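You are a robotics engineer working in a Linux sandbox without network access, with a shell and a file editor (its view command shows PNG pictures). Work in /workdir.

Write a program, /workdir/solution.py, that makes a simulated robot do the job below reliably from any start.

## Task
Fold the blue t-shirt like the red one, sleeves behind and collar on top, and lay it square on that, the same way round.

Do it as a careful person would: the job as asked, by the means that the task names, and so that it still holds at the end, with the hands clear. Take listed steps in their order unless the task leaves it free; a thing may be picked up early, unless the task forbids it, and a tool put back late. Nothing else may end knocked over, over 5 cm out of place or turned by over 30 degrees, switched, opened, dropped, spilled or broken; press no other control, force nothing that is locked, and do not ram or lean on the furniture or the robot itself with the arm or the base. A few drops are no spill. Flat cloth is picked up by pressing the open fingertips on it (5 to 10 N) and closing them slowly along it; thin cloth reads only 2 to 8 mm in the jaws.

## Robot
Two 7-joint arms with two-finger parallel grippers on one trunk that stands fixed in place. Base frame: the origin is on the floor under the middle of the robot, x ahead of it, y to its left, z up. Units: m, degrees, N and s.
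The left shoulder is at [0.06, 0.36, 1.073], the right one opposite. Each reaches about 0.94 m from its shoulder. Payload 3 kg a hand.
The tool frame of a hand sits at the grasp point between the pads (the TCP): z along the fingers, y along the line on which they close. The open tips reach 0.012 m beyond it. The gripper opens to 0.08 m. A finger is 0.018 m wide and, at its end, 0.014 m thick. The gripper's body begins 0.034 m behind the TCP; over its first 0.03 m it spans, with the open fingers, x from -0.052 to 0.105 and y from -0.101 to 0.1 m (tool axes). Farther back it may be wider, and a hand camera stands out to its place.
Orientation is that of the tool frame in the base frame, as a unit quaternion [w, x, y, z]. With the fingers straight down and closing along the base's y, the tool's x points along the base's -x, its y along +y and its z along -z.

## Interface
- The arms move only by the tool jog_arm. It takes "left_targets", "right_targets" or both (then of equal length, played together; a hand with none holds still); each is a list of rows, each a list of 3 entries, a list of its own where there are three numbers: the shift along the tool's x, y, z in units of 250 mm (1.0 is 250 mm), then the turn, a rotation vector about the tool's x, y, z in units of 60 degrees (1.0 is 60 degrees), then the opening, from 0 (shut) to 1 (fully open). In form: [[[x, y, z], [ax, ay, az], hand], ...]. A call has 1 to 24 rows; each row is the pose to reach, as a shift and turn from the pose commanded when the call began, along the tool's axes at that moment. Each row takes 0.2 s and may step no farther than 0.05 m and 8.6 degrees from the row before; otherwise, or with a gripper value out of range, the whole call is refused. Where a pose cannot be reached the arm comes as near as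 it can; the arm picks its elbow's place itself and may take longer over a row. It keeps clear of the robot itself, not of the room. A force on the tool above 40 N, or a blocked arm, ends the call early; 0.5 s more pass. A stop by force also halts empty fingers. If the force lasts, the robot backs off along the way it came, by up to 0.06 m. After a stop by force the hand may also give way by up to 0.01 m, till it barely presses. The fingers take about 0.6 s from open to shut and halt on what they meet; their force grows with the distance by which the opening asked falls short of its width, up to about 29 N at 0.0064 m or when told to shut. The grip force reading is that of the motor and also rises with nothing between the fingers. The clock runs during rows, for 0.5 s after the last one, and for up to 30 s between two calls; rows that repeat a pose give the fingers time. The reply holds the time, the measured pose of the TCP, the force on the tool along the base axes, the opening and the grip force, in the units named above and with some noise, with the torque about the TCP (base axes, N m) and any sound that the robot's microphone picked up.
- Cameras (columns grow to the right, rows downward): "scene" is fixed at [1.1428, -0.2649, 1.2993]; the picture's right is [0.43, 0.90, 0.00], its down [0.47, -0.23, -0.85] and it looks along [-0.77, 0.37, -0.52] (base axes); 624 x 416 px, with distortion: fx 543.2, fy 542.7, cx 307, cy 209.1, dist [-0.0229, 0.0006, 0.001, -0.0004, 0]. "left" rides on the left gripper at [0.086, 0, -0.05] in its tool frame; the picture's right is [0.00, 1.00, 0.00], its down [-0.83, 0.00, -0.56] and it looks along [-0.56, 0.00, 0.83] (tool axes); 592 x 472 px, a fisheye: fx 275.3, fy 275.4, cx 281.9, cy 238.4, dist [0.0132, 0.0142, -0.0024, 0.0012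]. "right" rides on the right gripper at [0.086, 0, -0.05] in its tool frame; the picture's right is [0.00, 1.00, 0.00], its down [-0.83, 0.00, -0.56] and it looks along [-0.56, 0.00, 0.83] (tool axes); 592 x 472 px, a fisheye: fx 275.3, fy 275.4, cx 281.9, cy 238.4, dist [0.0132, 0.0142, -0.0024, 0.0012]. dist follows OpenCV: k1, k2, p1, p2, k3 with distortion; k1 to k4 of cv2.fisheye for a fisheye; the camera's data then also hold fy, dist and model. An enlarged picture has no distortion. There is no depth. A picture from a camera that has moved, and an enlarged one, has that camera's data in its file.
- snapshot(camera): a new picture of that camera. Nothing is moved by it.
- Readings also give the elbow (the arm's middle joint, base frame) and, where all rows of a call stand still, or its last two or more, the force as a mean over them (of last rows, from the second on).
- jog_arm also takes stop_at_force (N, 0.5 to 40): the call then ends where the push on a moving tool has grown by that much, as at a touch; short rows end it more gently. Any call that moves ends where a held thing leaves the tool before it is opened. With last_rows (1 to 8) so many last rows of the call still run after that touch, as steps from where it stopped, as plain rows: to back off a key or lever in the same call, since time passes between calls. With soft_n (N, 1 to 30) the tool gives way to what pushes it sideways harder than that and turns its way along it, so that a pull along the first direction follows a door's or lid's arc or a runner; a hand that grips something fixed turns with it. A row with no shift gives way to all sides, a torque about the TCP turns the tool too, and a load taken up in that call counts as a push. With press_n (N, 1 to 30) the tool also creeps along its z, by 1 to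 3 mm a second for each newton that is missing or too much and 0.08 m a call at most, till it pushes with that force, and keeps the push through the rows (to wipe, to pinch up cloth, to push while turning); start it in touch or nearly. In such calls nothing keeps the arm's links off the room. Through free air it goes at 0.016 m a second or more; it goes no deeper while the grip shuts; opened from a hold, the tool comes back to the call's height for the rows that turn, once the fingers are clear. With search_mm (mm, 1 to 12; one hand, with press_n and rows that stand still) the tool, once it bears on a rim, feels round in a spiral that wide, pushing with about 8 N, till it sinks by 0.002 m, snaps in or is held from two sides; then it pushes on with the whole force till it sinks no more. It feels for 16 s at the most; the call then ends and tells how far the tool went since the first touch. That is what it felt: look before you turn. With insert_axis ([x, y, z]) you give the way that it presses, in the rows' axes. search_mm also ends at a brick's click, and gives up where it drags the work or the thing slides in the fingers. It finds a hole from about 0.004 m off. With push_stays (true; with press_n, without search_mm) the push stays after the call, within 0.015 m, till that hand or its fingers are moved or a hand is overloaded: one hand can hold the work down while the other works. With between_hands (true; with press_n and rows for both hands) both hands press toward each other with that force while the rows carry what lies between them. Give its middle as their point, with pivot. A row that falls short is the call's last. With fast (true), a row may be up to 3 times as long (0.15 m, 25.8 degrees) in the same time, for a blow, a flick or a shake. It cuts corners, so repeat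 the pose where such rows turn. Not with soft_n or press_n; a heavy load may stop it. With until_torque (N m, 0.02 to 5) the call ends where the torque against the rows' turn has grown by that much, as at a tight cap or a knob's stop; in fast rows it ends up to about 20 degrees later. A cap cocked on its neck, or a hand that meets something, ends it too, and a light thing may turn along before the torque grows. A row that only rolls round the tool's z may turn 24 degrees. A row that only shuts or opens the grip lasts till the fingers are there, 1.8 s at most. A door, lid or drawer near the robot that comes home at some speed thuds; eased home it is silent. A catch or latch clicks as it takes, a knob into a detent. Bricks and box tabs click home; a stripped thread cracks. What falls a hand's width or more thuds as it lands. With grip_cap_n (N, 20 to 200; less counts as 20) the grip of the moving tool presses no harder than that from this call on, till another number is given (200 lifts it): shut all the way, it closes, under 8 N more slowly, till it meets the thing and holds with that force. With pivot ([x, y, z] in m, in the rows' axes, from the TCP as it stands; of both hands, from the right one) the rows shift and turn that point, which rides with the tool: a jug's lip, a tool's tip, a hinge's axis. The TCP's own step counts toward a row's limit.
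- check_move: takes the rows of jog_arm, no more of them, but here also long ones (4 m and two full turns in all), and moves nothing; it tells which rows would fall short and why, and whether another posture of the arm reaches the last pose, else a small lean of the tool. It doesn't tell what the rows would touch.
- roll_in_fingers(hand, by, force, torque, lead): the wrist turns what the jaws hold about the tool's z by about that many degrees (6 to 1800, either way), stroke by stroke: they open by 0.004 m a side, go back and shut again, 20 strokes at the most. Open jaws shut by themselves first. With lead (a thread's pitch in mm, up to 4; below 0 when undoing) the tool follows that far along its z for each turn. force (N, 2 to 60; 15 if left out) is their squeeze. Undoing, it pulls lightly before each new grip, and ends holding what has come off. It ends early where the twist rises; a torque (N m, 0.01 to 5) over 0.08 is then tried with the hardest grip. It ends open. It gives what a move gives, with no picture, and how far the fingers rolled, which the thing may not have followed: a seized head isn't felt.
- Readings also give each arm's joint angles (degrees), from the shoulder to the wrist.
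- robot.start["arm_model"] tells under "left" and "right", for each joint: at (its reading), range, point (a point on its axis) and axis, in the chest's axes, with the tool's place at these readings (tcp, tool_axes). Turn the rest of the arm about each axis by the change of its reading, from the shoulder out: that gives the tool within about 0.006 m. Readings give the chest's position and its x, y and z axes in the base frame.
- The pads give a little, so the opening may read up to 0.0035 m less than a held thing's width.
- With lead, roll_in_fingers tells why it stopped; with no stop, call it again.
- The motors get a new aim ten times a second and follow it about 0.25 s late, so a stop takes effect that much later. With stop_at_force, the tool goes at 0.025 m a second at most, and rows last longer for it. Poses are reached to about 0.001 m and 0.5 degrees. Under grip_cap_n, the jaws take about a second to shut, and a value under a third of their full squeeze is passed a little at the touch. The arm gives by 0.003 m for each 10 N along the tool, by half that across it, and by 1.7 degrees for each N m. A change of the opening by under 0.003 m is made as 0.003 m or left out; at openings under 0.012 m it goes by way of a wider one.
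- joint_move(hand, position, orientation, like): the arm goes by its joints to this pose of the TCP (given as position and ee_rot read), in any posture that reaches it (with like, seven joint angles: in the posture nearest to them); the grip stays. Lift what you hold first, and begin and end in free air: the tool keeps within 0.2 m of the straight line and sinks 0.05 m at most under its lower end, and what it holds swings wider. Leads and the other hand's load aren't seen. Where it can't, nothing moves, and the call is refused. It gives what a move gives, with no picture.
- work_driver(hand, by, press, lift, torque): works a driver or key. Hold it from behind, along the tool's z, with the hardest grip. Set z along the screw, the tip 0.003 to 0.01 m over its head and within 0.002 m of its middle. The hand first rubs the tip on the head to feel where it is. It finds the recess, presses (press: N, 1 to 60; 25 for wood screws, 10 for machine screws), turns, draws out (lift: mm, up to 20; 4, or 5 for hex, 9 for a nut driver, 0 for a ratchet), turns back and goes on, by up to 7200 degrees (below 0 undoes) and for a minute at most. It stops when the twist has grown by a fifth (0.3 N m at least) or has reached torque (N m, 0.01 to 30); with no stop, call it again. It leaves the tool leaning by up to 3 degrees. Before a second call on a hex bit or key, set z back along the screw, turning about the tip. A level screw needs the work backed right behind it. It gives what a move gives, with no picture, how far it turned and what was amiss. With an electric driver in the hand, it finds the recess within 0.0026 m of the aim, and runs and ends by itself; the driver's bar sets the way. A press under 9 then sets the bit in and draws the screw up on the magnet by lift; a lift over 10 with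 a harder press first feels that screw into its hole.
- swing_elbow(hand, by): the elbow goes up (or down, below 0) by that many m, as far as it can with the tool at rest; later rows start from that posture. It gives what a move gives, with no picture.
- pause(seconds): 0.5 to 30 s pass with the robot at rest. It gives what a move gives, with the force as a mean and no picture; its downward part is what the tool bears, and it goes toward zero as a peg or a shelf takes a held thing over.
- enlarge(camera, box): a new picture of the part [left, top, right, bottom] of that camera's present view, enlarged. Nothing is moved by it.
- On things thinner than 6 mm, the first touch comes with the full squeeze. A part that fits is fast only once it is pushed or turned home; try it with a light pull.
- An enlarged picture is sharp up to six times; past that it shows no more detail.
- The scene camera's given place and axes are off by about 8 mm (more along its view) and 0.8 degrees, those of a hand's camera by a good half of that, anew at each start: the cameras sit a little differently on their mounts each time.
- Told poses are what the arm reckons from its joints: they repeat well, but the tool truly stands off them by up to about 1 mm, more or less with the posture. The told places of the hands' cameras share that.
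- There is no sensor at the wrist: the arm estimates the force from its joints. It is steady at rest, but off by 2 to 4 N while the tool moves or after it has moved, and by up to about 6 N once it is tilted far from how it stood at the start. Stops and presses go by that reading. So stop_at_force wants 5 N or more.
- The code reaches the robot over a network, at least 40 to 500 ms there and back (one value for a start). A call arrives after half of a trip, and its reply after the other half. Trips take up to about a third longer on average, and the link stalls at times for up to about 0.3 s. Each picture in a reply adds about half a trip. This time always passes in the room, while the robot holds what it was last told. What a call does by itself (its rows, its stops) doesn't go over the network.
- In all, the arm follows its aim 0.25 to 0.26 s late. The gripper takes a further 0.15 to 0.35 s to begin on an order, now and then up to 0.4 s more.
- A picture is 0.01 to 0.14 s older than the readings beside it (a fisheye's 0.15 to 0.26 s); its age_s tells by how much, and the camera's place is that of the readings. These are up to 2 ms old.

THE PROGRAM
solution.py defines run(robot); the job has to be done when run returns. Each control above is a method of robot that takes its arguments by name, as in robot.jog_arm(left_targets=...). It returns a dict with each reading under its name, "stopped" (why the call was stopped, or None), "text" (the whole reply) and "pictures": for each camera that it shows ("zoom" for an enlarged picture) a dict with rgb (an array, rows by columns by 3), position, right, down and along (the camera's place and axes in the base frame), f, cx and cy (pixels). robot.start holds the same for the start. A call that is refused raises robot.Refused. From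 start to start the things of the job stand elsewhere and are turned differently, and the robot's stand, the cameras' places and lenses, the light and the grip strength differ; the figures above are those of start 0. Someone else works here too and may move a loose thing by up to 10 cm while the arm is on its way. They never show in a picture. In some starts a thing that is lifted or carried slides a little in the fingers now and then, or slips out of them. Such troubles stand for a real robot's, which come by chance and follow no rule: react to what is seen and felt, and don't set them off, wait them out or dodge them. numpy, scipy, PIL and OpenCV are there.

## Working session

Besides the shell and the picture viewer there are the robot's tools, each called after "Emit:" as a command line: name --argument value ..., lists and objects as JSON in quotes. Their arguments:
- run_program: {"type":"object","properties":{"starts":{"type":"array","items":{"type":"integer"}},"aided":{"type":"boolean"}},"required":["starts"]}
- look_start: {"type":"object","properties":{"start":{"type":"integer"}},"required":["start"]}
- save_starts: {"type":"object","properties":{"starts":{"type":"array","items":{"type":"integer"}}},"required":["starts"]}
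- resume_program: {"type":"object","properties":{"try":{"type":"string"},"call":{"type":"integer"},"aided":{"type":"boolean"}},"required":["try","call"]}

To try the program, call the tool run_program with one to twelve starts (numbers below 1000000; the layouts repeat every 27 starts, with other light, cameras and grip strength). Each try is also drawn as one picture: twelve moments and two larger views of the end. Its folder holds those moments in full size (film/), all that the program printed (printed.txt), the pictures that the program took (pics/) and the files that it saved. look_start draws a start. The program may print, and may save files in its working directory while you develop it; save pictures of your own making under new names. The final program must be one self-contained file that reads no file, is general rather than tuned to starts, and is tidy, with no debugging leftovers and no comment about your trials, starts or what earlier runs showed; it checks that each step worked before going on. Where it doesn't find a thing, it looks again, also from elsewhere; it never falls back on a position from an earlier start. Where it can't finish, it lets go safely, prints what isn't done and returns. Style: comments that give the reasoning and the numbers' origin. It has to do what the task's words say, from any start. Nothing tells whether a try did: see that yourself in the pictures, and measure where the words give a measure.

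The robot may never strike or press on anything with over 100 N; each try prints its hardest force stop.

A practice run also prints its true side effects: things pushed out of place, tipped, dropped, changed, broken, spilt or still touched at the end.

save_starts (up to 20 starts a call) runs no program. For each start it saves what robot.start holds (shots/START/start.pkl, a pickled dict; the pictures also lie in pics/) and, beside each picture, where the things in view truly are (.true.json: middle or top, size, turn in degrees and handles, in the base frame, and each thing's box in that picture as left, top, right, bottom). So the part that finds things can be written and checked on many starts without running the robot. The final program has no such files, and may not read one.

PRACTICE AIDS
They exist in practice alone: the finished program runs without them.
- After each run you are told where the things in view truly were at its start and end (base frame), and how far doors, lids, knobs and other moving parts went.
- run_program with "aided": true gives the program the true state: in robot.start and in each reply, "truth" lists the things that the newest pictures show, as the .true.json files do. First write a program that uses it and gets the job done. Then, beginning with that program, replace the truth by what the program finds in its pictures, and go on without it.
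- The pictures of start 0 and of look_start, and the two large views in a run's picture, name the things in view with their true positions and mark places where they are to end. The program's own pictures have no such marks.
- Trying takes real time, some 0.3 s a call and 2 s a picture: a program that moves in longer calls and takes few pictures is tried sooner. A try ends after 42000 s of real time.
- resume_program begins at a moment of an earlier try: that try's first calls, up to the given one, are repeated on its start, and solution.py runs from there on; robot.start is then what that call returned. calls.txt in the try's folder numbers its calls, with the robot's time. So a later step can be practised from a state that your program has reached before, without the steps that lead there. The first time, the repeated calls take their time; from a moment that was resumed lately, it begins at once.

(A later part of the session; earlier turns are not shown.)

View /workdir/tmp/a.jpg

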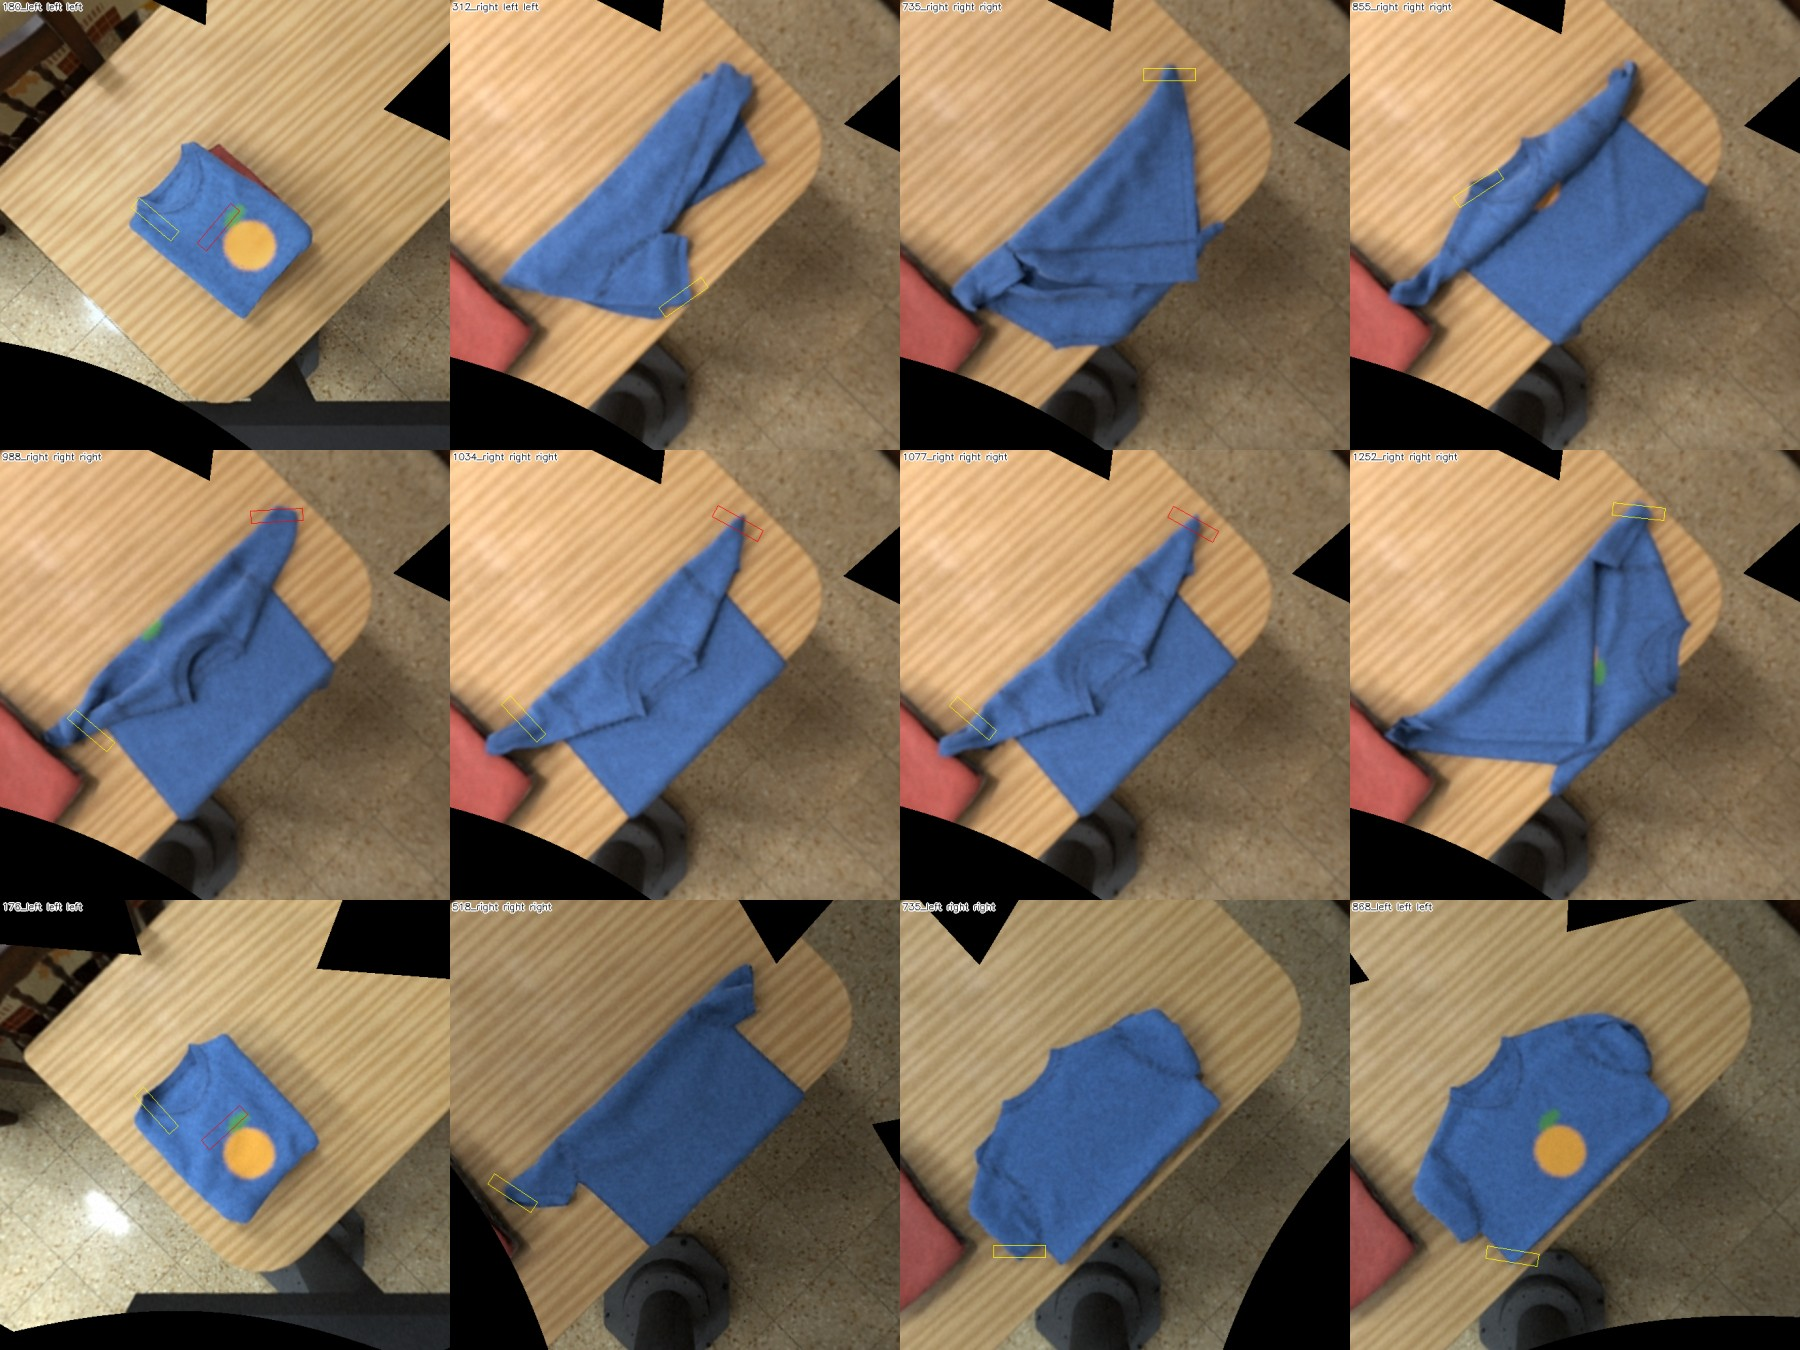

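```bash
cd /workdir && ls && wc -l src/*.py fold.py solution.py && diff good_043.py fold.py; cmp good_043.py solution.py; awk 'length>120' fold.py
```

```text
__pycache__
an.py
base.py
dev.py
e1.py
e2.py
e3.py
e4.py
e5.py
ex.py
exp008.py
exp010.py
fin.py
fitc.py
fold.py
fold_old.py
good_025.py
good_042.py
good_043.py
hooks.py
kin.py
lay.py
lg.sh
lib0.py
mont.py
pics
runs
shots
sm.sh
solution.py
src
src_018
src_019
src_020
src_023
src_025
src_026
src_026b
src_029
src_030
src_030b
src_038
src_039
src_041
src_042
src_043
start0
sub.py
t1.py
t10.py
t11.py
t12.py
t13.py
t14.py
t15.py
t16.py
t17.py
t18.py
t19.py
t2.py
t20.py
t21.py
t22.py
t23.py
t24.py
t25.py
t26.py
t27.py
t28.py
t29.py
t3.py
t30.py
t31.py
t32.py
t33.py
t34.py
t35.py
t36.py
t37.py
t38.py
t39.py
t4.py
t40.py
t41.py
t42.py
t43.py
t44.py
t45.py
t46.py
t5.py
t50.py
t51.py
t52.py
t53.py
t54.py
t55.py
t56.py
t57.py
t58.py
t59.py
t6.py
t60.py
t7.py
t8.py
t9.py
tmp
tv.py
un.py
v10.py
v10c.py
v11.py
v11b.py
wrap.py
   102 src/a_head.py
   508 src/b_vision.py
   173 src/c_arms.py
   259 src/d_plan.py
   552 src/e_steps.py
  1594 fold.py
  1589 solution.py
  4777 total
519c519
<     size = np.abs(high - low - 2 * pile.half).max()
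---
>     size = np.abs(high - low - 2 * pile.half - 0.003).max()    # from above, the pile's rounded rim hides that much
527,528c527
<         # A slanting side is farthest from the pile's edge at one of its ends.
<         edges = max(edges, abs(offset - pile.half[1 - axis]) + abs(slope) * pile.half[axis])
---
>         edges = max(edges, abs(offset - pile.half[1 - axis]))
1052c1051
< ATTEMPTS = 12          # after a mishap the shirt is spread anew, and not every spreading comes out flat
---
> ATTEMPTS = 8           # after a mishap the shirt is spread anew, and not every spreading comes out flat
1378,1383c1377,1388
<         # No deeper into a corner than 0.011: other folds may lie over the sleeve.
<         spots = [(misfit, at(spot, self.level + LAYER), inward) for misfit, tip, inward in find_corners(outline)
<                  if planner.table.outside(spot := tip + 0.011 * unit(inward), corner=0.08) < -0.01]
<         # On the pile the fingers must keep away from the edges, or they take the red shirt along.
<         on_pile = pile.outside(self.shirt) < -0.03
<         spots += [(10 - 20 * on_pile, at(self.shirt, pile.top + 0.05), pile.frame.angle)]
---
>         # Other folds may lie over the sleeve: go deep into a corner only if its tip can't be had.
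>         spots = [(misfit + penalty, at(spot, self.level + LAYER), inward)
>                  for misfit, tip, inward in find_corners(outline) for depth, penalty in ((0.011, 0), (0.07, 5))
>                  if planner.table.outside(spot := tip + depth * unit(inward), corner=0.08) < -0.01]
>         if pile.outside(self.shirt) < -0.03:
>             # On the pile, one finger must stay on top, or they take the red shirt along. So they may get
>             # the front alone, which pulls the shirt open like a tube, except at the shoulders' seams.
>             self.lay = pile.frame, True
>             spots = [(0, at(spot, pile.top + 0.05), pile.frame.angle + turn)
>                      for spot in pile.frame.world([(pile.half[0] - 0.03, y) for y in (0.06, -0.06)])
>                      for turn in (90, -90) if cv2.pointPolygonTest(outline.astype('f4'), spot.tolist(), False) > 0]
>         spots += [(20, at(self.shirt, pile.top + 0.05), pile.frame.angle)]
1390c1395
<                     wrong = (SIGN[hand] * self.lay[0].local(spot)[1] > 0) != self.lay[1]
---
>                     wrong = 10 * ((SIGN[hand] * self.lay[0].local(spot)[1] > 0) != self.lay[1])
1392c1397
<                     wrong = hand == 'right'
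---
>                     wrong = 2 * (hand == 'right')
1396c1401
<                         ways.append((misfit + cost[0] + 2 * wrong + abs(turn) / 90 + 1.5 * again, hand, poses[0], spot))
---
>                         ways.append((misfit + cost[0] + wrong + abs(turn) / 90 + 1.5 * again, hand, poses[0], spot))
```

```bash
cd /workdir && python3 t55.py 044
```

```text
838 1 edges [-3.  1. -2. -5.] size [ 1. -6.] neck -3 axis 2.4 fold 2.9 fill 0.92
839 2 edges [ 4. 13.  5.  1.] size [  1. -12.] neck 5 axis 4.5 fold 0.0 fill 0.93
840 3 edges [-6. -0.  5. -3.] size [11. -3.] neck 3 axis 5.0 fold -1.6 fill 0.91
841 4 edges [-2.  6.  1. -1.] size [ 3. -7.] neck 1 axis 2.9 fold 1.2 fill 0.95
845 8 edges [-1. 14. -2. -3.] size [ -1. -17.] neck 2 axis 4.4 fold -2.7 fill 0.92
850 13 edges [-2.  9.  7. -2.] size [  9. -11.] neck -3 axis -0.9 fold -1.9 fill 0.92
851 14 edges [-5.  8. -3. -2.] size [  2. -10.] neck -4 axis -1.5 fold -4.8 fill 0.94
853 16 edges [-2.  5.  1.  4.] size [ 3. -1.] neck 4 axis 2.7 fold -0.0 fill 0.93
860 23 edges [-0.  1. -3. -2.] size [-3. -3.] neck -3 axis 0.2 fold -1.4 fill 0.94
861 24 edges [-11.  -3.   4.  -2.] size [15.  1.] neck -1 axis 1.9 fold -3.6 fill 0.91
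862 25 edges [-0.  9.  3. -4.] size [  3. -13.] neck -1 axis 2.3 fold -3.9 fill 0.91
863 the collar does not show
```

View /workdir/tmp/a.jpg

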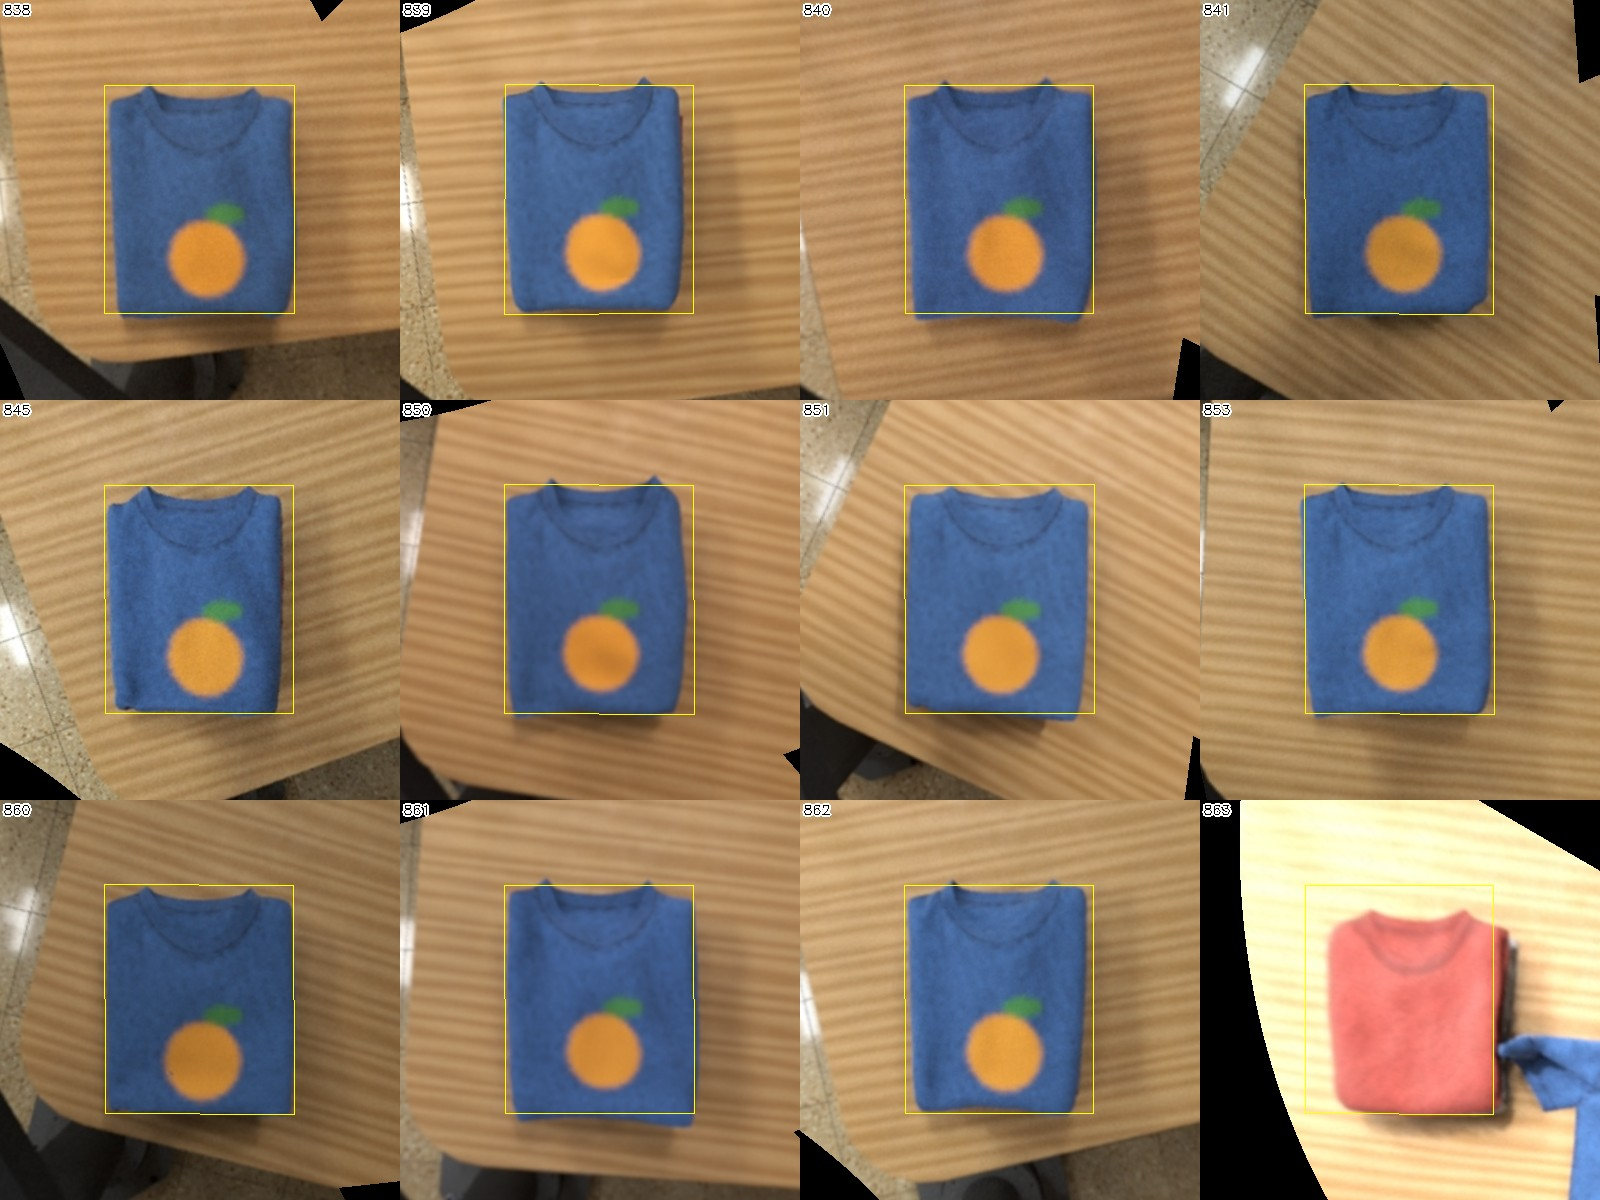

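```bash
cd /workdir && cat src/e_steps.py | head -330
```

```text
# ---------------------------------------------------------------- the job

HELD = 0.001           # empty jaws read 0, the mere edge of a single layer 0.0018
ONE_PART = 0.002       # one sleeve or corner, held firmly, reads 0.0022 to 0.0038
TWO_PARTS = 0.0042     # two parts of the shirt read 0.0044 and more
AJAR = 0.014           # a pinch of cloth is thinner than this: wider jaws were stopped on their way
FULL_DROP = 0.465      # held by a sleeve or a corner of the hem, the shirt hangs longer than this
ATTEMPTS = 8           # after a mishap the shirt is spread anew, and not every spreading comes out flat
GENTLY = 0.008         # a row's step near things: a force stop comes 0.25 s late and adds 3 N for each mm
HOPELESS = 2 * FEASIBLE    # the costs keep a margin, so a doubtful pinch is tried before the shirt is undone
PRESS = 8              # N on the finger tips while they gather cloth


def shifted(station, offset=0.0, grip=None):
    return {h: q._replace(p=q.p + offset, grip=q.grip if grip is None else grip) for h, q in station.items()}


class Folder:
    def __init__(self, robot):
        self.arms = Arms(robot)
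        self.level = None          # the table's height as far as it is known
        self.planner = None
        self.places = None         # where to spread and where to halve
        self.shift = None          # how the pile has yet to be slid for stacking
        self.shirt = None          # where the shirt was last seen or put
        self.lay = None            # (frame, front up?) of its last lay, to tell its sleeves apart
        self.pinched = []          # spots on the shirt where a spreading was begun
        self.alarmed = False       # whether the last look before a pinch found the shirt moved
        self.parcel = False        # whether the shirt lies neatly on the pile, and hides it
        self.home = None           # where the pile belongs, while it is slid aside

    # ------------------------------------------------------------ free moves and looks

    def rest(self, hand):
        """A place beside the work, near the hand's own shoulder."""
        return Pose(at(SHOULDER[hand][:2] + 0.37 * unit(35 * SIGN[hand]), self.level + 0.36), 0, 0, 0, 1.0)

    def reach_out(self, hands):
        """Begin close work from a known posture, whatever the moves before have made of the elbows."""
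        for hand in sorted(hands, key=lambda h: SIGN[h] * self.arms.position(h)[1]):     # the inner one first
            self.arms.unwind(hand, np.array([0.68, 0.42 * SIGN[hand], self.level + 0.33]))

    def risen(self, hands):
        """Poses over the hands' own that clear all that lies on the table.

        Rising brings the wrists level with the shoulders, so they go ahead till they are 0.37 from both.
        """
        poses = {h: self.arms.pose(h) for h in hands}
        offsets = np.array([q.p - HAND_LENGTH * self.arms.rotation(h)[:, 2] - shoulder
                            for h, q in poses.items() for shoulder in SHOULDER.values()])
        ahead = (np.sqrt(np.maximum(0.37**2 - offsets[:, 1]**2, 0)) - offsets[:, 0]).max(initial=0)
        return {h: q._replace(p=at(q.p + (ahead, 0, 0), max(q.p[2], self.level + CHAIR))) for h, q in poses.items()}

    def travel(self, goal):
        """Empty hands go up, across and down to their poses."""
        arms, clear = self.arms, self.level + CHAIR
        low = [h for h, q in goal.items() if q.p[2] < clear]
        near = {}
        for h, q in goal.items():
            # Two hands finish turning while they are still well apart.
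            apart = 0.05 * at(unit(bearing(q.p - goal[OTHER[h]].p)), 0) if len(goal) == 2 else 0
            near[h] = q._replace(p=at(q.p, clear) + apart) if h in low else q
        for attempt in range(2):
            try:
                arms.move([self.risen(goal), near], step=0.08, turn=18, resumes=1)
                if low:
                    arms.move([goal], step=GENTLY, resumes=1)
                if attempt == 0 and len(low) == 2 and any(map(arms.is_wound, low)):
                    raise Failed('an arm is wound up')
                return
            except Failed:
                if attempt == 1:
                    raise
                self.part_arms()
                self.reach_out(goal)

    def part_arms(self):
        """Take the empty hands back to their sides, elbows up; by the joints if one of these is at its end."""
        arms = self.arms
        for hand in sorted((h for h in HANDS if arms.grip[h] > 0), key=lambda h: -arms.position(h)[2]):
            arms.move([self.risen([hand]), {hand: self.rest(hand)}], step=0.08, turn=18, slack=np.inf)
            if np.linalg.norm(arms.position(hand) - self.rest(hand).p) > 0.03:
                self.reach_out([hand])
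            arms.raise_elbows([hand])

    def viewpoint(self, hand, xy, height):
        """Cost and pose for a hand's camera to be over a spot, or as nearly as the arm allows."""
        ways = []
        now, inward = self.arms.pose(hand), SHOULDER[hand][:2] - xy
        for yaw in bearing(-inward) + np.arange(0, 360, 45):
            for back in np.arange(0, 0.3, 0.03):
                # Leaning back by 18 degrees, the camera sees as far before the fingers as behind itself.
                eye = at(xy + back * unit(bearing(inward)), self.level + height)
                lean = np.clip(-18 + np.degrees(np.arctan2((xy - eye[:2]) @ unit(yaw), height)), -35, 15)
                rot = orient(yaw, lean)
                p = eye - rot @ CAMERA
                cost = strain(hand, p, yaw, arm_shape(hand, p, rot)[0] + 0.01) + back / 0.1
                ways.append((cost + abs(wrap(yaw - now.yaw)) / 300 + abs(wrap(yaw - bearing(-inward))) / 300,
                             Pose(p, yaw, lean, 0, 1.0)))
        return min(ways, key=lambda way: way[0])

    def look(self, xy, height=0.42):
        """A picture from above a spot, by the hand that gets there best; the other stands aside."""
        views = {h: self.viewpoint(h, xy, height) for h in HANDS}
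        for hand in sorted(HANDS, key=lambda h: views[h][0] + np.linalg.norm(xy - SHOULDER[h][:2])):
            with suppress(Failed):
                self.travel({hand: views[hand][1], OTHER[hand]: self.rest(OTHER[hand])})
                self.arms.pause(0.5)          # pictures are a quarter of a second old
                return self.arms.picture(hand)
        raise Failed('neither hand gets a view from above')

    def search(self, colour, name, near=None):
        """Find a thing by its colour: from where the hands are, then from higher up on either side."""
        arms = self.arms
        heights = np.arange(0.6, 0.92, 0.01) if self.level is None else self.level + np.arange(-0.03, 0.09, 0.01)
        for side in (None, 0.0, -0.3, 0.3):
            if side is not None:
                high = {h: Pose(np.array([0.45, side + 0.22 * SIGN[h], 1.25]), 0, -15, 0, 1.0) for h in HANDS}
                arms.move([high], step=0.08, turn=18, slack=np.inf)
            place = locate([arms.picture(c) for c in ('scene',) + HANDS], colour, heights, near)
            if place is not None:
                return place
        raise Failed(f'the {name} shirt was not found')

    def press(self, hands, force, gap):
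        """Let the finger tips creep down over a gap, about 3 mm a row, till they bear on something.

        The force reads up to 4 N wrong, so what it reads in the air is taken as zero; as moving can add
        as much again, only two thirds of the push and a standstill count as a touch.
        Returns the push to ask for.
        """
        arms = self.arms
        zero = {h: np.clip(arms.reply[h + '_force'][2], -3, 4) for h in hands}
        push = float(force + np.mean(list(zero.values())))
        for call in range(12 + int(gap / 0.003)):
            before = {h: arms.position(h)[2] for h in hands}
            arms.stay({h: [arms.grip[h]] * (4 if call else 2 + int(gap / 0.003)) for h in hands}, press_n=push)
            if all(arms.reply[h + '_force'][2] > (zero[h] + 2 * push) / 3 and before[h] - arms.position(h)[2] < 0.003
                   for h in hands):
                return push
        raise Failed('the fingers met nothing')

    def feel(self, spot, highest):
        """The height of what lies at a spot, by touch. Pictures can be 0.03 out, so begin well above it."""
        hand = min(HANDS, key=lambda h: np.linalg.norm(spot - SHOULDER[h][:2]))
        over = Pose(at(spot, highest + TIP), bearing(spot - SHOULDER[hand][:2]), 0, 0, 0.5)
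        self.travel({hand: over, OTHER[hand]: self.rest(OTHER[hand])})
        # A light push creeps slowly enough for a hard top; pushing on from it proves the touch.
        for gap in (0.06, 0):
            self.press([hand], 6, gap)
        return self.arms.position(hand)[2] - TIP

    def calibrate(self, spot):
        """Pinching a cuff wants 3 mm: find the cameras' mounting errors, turning both hands every way."""
        arms, pics = self.arms, {h: [] for h in HANDS}
        arms.mounts = {h: np.zeros(6) for h in HANDS}
        middle = np.array([0.5, np.clip(spot[1], -0.15, 0.15), self.level + 0.22])
        for yaw, lean, ahead in ((-60, -5, 0), (-60, -50, -0.06), (0, -20, 0.1), (60, -50, -0.06), (60, -5, 0)):
            arms.move([{h: Pose(middle + (ahead, 0.22 * SIGN[h], 0), yaw - 20 * SIGN[h], lean, 0, 1.0)
                        for h in HANDS}], step=0.08, turn=18, slack=np.inf)
            arms.pause(0.5)
            for hand in HANDS:
                pics[hand].append(arms.picture(hand))
        arms.mounts = {h: mount_error(pics[h]) for h in HANDS}

    def survey(self):
        """Find shirt, table and pile, feel their heights and share out the table."""
        arms = self.arms
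        heap = self.search(is_blue, 'blue')
        self.level, self.shirt = heap[2] - 0.012, heap[:2]     # a heap's outline is about so high
        red = self.search(is_red, 'red', heap)
        things = np.array([heap[:2], red[:2]])
        self.calibrate(things.mean(0))
        apart = 0.2 * unit(wrap(2 * bearing(red - heap), 180) / 2)
        self.travel({h: self.viewpoint(h, things.mean(0) + SIGN[h] * apart, 0.52)[1] for h in HANDS})
        pics = [arms.picture(h) for h in HANDS]
        self.level = self.feel(bare_spot(find_table(pics, self.level, things), things), self.level + 0.07)
        table = find_table(pics, self.level, things)

        pic = self.look(red[:2], 0.36)
        top = self.feel(find_pile(pic, red, self.level + 2 * PARCEL).frame.origin, self.level + 0.11)
        if top < self.level + PARCEL / 2:
            raise Failed('the pile is not where it was seen')
        self.planner = Planner(table, find_pile(pic, red, top))
        self.share_table()

    def share_table(self):
        self.shift = self.planner.pile_shift()
        self.places = self.planner.place_to_spread()[1], self.planner.place_to_halve(self.shift)[1]

    def look_at_pile(self):
        """Someone may have moved the pile: measure it again, and if so share out the table anew."""
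        before = self.planner.pile
        pic = self.look(before.frame.origin, 0.36)
        pile = track_pile([pic], before)
        if pile is not before:
            pic = self.look(pile.frame.origin, 0.36)
        with suppress(Failed):                # the blue shirt may spoil its outline
            if self.parcel:                   # its sides are too soft to tell the pile's heading
                middle = find_pile(pic, pile.frame.origin, pile.top + PARCEL, is_blue).frame.origin
                pile = pile._replace(frame=Frame(middle, pile.frame.angle))
            else:
                pile = find_pile(pic, pile.frame.origin, pile.top)
        self.planner.pile = pile
        if np.linalg.norm(pile.frame.origin - before.frame.origin) > 0.025:
            self.share_table()

    def slide_pile(self, shift, slant):
        """Push the pile by (ahead, left, turn); it slides as a whole, with about 1 N."""
        arms, planner = self.arms, self.planner
        _, hand, (start, end) = planner.pushing(shift, slant)
        self.travel({OTHER[hand]: self.rest(OTHER[hand])})
        self.reach_out([hand])
        self.travel({hand: start})
        if np.linalg.norm(arms.position(hand) - start.p) > 0.006:
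            raise Failed('the foot of the pile is out of reach')
        arms.move([{hand: end}], step=0.015, slack=np.inf)
        now, way = arms.pose(hand), at(unit(bearing(end.p - start.p)), 0)
        done = max(1 - (end.p - now.p) @ way / np.linalg.norm(shift[:2]), 0)
        planner.pile = planner.slid(shift * (done, done, done > 0))
        arms.move([{hand: now._replace(p=now.p - 0.025 * way)}], slack=np.inf)

    def return_pile(self):
        """Put the pile back where it stood, if it was slid aside."""
        if self.home is None:
            return
        for pushes in range(4):
            self.look_at_pile()
            shift = self.planner.shift_to(self.home)
            if abs(shift[1]) < 0.025 or pushes == 3:
                break
            self.slide_pile(shift, SLANT)
        if not self.parcel:
            self.share_table()
        if np.linalg.norm(self.planner.pile.frame.origin - self.home) > 0.045:
            raise Failed('the pile did not go back to its place')
        self.home = None

    # ------------------------------------------------------------ taking and leaving cloth

    def take(self, station, opening, outline=None, radius=0.2, least=HELD):
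        """Pinch up lying cloth with one hand or both; 'least' is the width of a good hold.

        From just above, the cameras make sure that the shirt still has its outline.
        """
        arms, hands = self.arms, list(station)
        hover = shifted(station, 0.08 * UP, opening)
        if len(hands) == 2:
            self.reach_out(hands)
        self.travel({h: hover.get(h) or self.rest(h) for h in HANDS})
        arms.raise_elbows(hands)
        # Folds that stand tall seem to move with the viewpoint, so a second alarm in a row isn't believed.
        self.alarmed = outline is not None and not self.alarmed and not all(
            lies_as_before(arms.picture(h), outline, self.level + LAYER, station[h].p[:2], radius) for h in hands)
        if self.alarmed:
            raise Moved('the shirt has been moved')
        for attempt in range(3):
            arms.move([shifted({h: station[h] for h in hands}, 0.007 * UP, opening)], step=GENTLY, slack=0.008)
            push = self.press(hands, PRESS + attempt, 0.007)
            arms.stay({h: [opening / 2, 0] for h in hands}, press_n=push)
            hands = [h for h in hands if not (least if attempt < 2 else HELD) <= arms.width(h) < AJAR]
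            if not hands:
                return
            arms.stay({h: [opening] for h in hands})
            arms.move([shifted({h: station[h] for h in hands}, 0.025 * UP, opening)])
        raise Failed('the fingers got no cloth')

    def check_hold(self, hands=HANDS):
        for hand in hands:
            if self.arms.width(hand) < HELD:
                raise Failed(f'the {hand} hand has lost the shirt')

    def release(self, opening):
        """Open, draw the fingers straight back out of the cloth, and rise."""
        arms = self.arms
        arms.stay({h: [opening] for h in HANDS})
        arms.raise_elbows()
        out = {h: arms.pose(h)._replace(p=arms.position(h) - 0.05 * arms.rotation(h)[:, 2]) for h in HANDS}
        up = {h: q._replace(p=q.p + at(0.02 * unit(bearing(q.p - out[OTHER[h]].p)), 0.07)) for h, q in out.items()}
        arms.move([out, up], slack=np.inf)

    def carry_and_lay(self, stations):
        """Take the line that the hands hold up and over to a stroke's first station."""
        arms = self.arms
        ends, goal = (np.array([s[h].p[:2] for h in HANDS]) for s in ({h: arms.pose(h) for h in HANDS}, stations[0]))
        height = stations[0]['left'].p[2]
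        lift = self.planner.pair(ends, self.level + 0.12)[1]
        arms.move([lift, *self.planner.carry(ends, goal, height + 0.01), stations[0]], ease=True)
        self.check_hold()

    def put_down(self):
        """After a mishap: set down whatever is held on a free part of the table, and clear the hands."""
        arms, planner = self.arms, self.planner
        if self.level is None:                # nothing has been approached yet
            return
        now = {h: arms.pose(h) for h in HANDS if arms.grip[h] == 0 and arms.width(h) >= HELD}
        if now and max(q.p[2] for q in now.values()) > self.level + 0.14:
            # One hand is enough for that; the shirt is left trailing from the corner that it holds.
            middle = self.places[1].world((0.11, 0))
            hand = min(now, key=lambda h: np.linalg.norm(middle - SHOULDER[h][:2]))
            arms.stay({OTHER[hand]: [1]})
            self.travel({OTHER[hand]: self.rest(OTHER[hand])})
            arms.raise_elbows()
            taken = [planner.pile.frame.origin] + [self.home] * (self.home is not None)
            self.shirt, self.lay = bare_spot(planner.table, taken, [hand]), None
            inward = unit(bearing(SHOULDER[hand][:2] - self.shirt))
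            for nearer, height in ((-0.07, 0.52), (0.12, 0.06)):
                p = at(self.shirt + nearer * inward, self.level + height)
                pose = planner.postures(hand, p, easy_yaw(hand, p), 0, 0, False)[1][0]
                arms.move([{hand: pose}], ease=True, slack=np.inf)
        arms.stay({h: [max(arms.grip[h], 0.5)] for h in HANDS})
        self.part_arms()

    # ------------------------------------------------------------ 1. spreading

    def find_shirt(self):
        """The outline of the shirt, however it lies."""
        for attempt in range(3):
            view = TopView(self.look(self.shirt, 0.48 if self.pinched else 0.36),
                           Frame(self.shirt, 0), self.level + LAYER, 0.4)
            if view.area(is_blue(view.rgb)) < 0.01:
                self.shirt = self.search(is_blue, 'blue')[:2]
                continue
            outline = shirt_shape(view)[1]
            seen_from, self.shirt = self.shirt, outline.mean(0)
            if np.linalg.norm(self.shirt - seen_from) < 0.05 or attempt == 2:
                return outline
        raise Failed('the blue shirt was not found')
```

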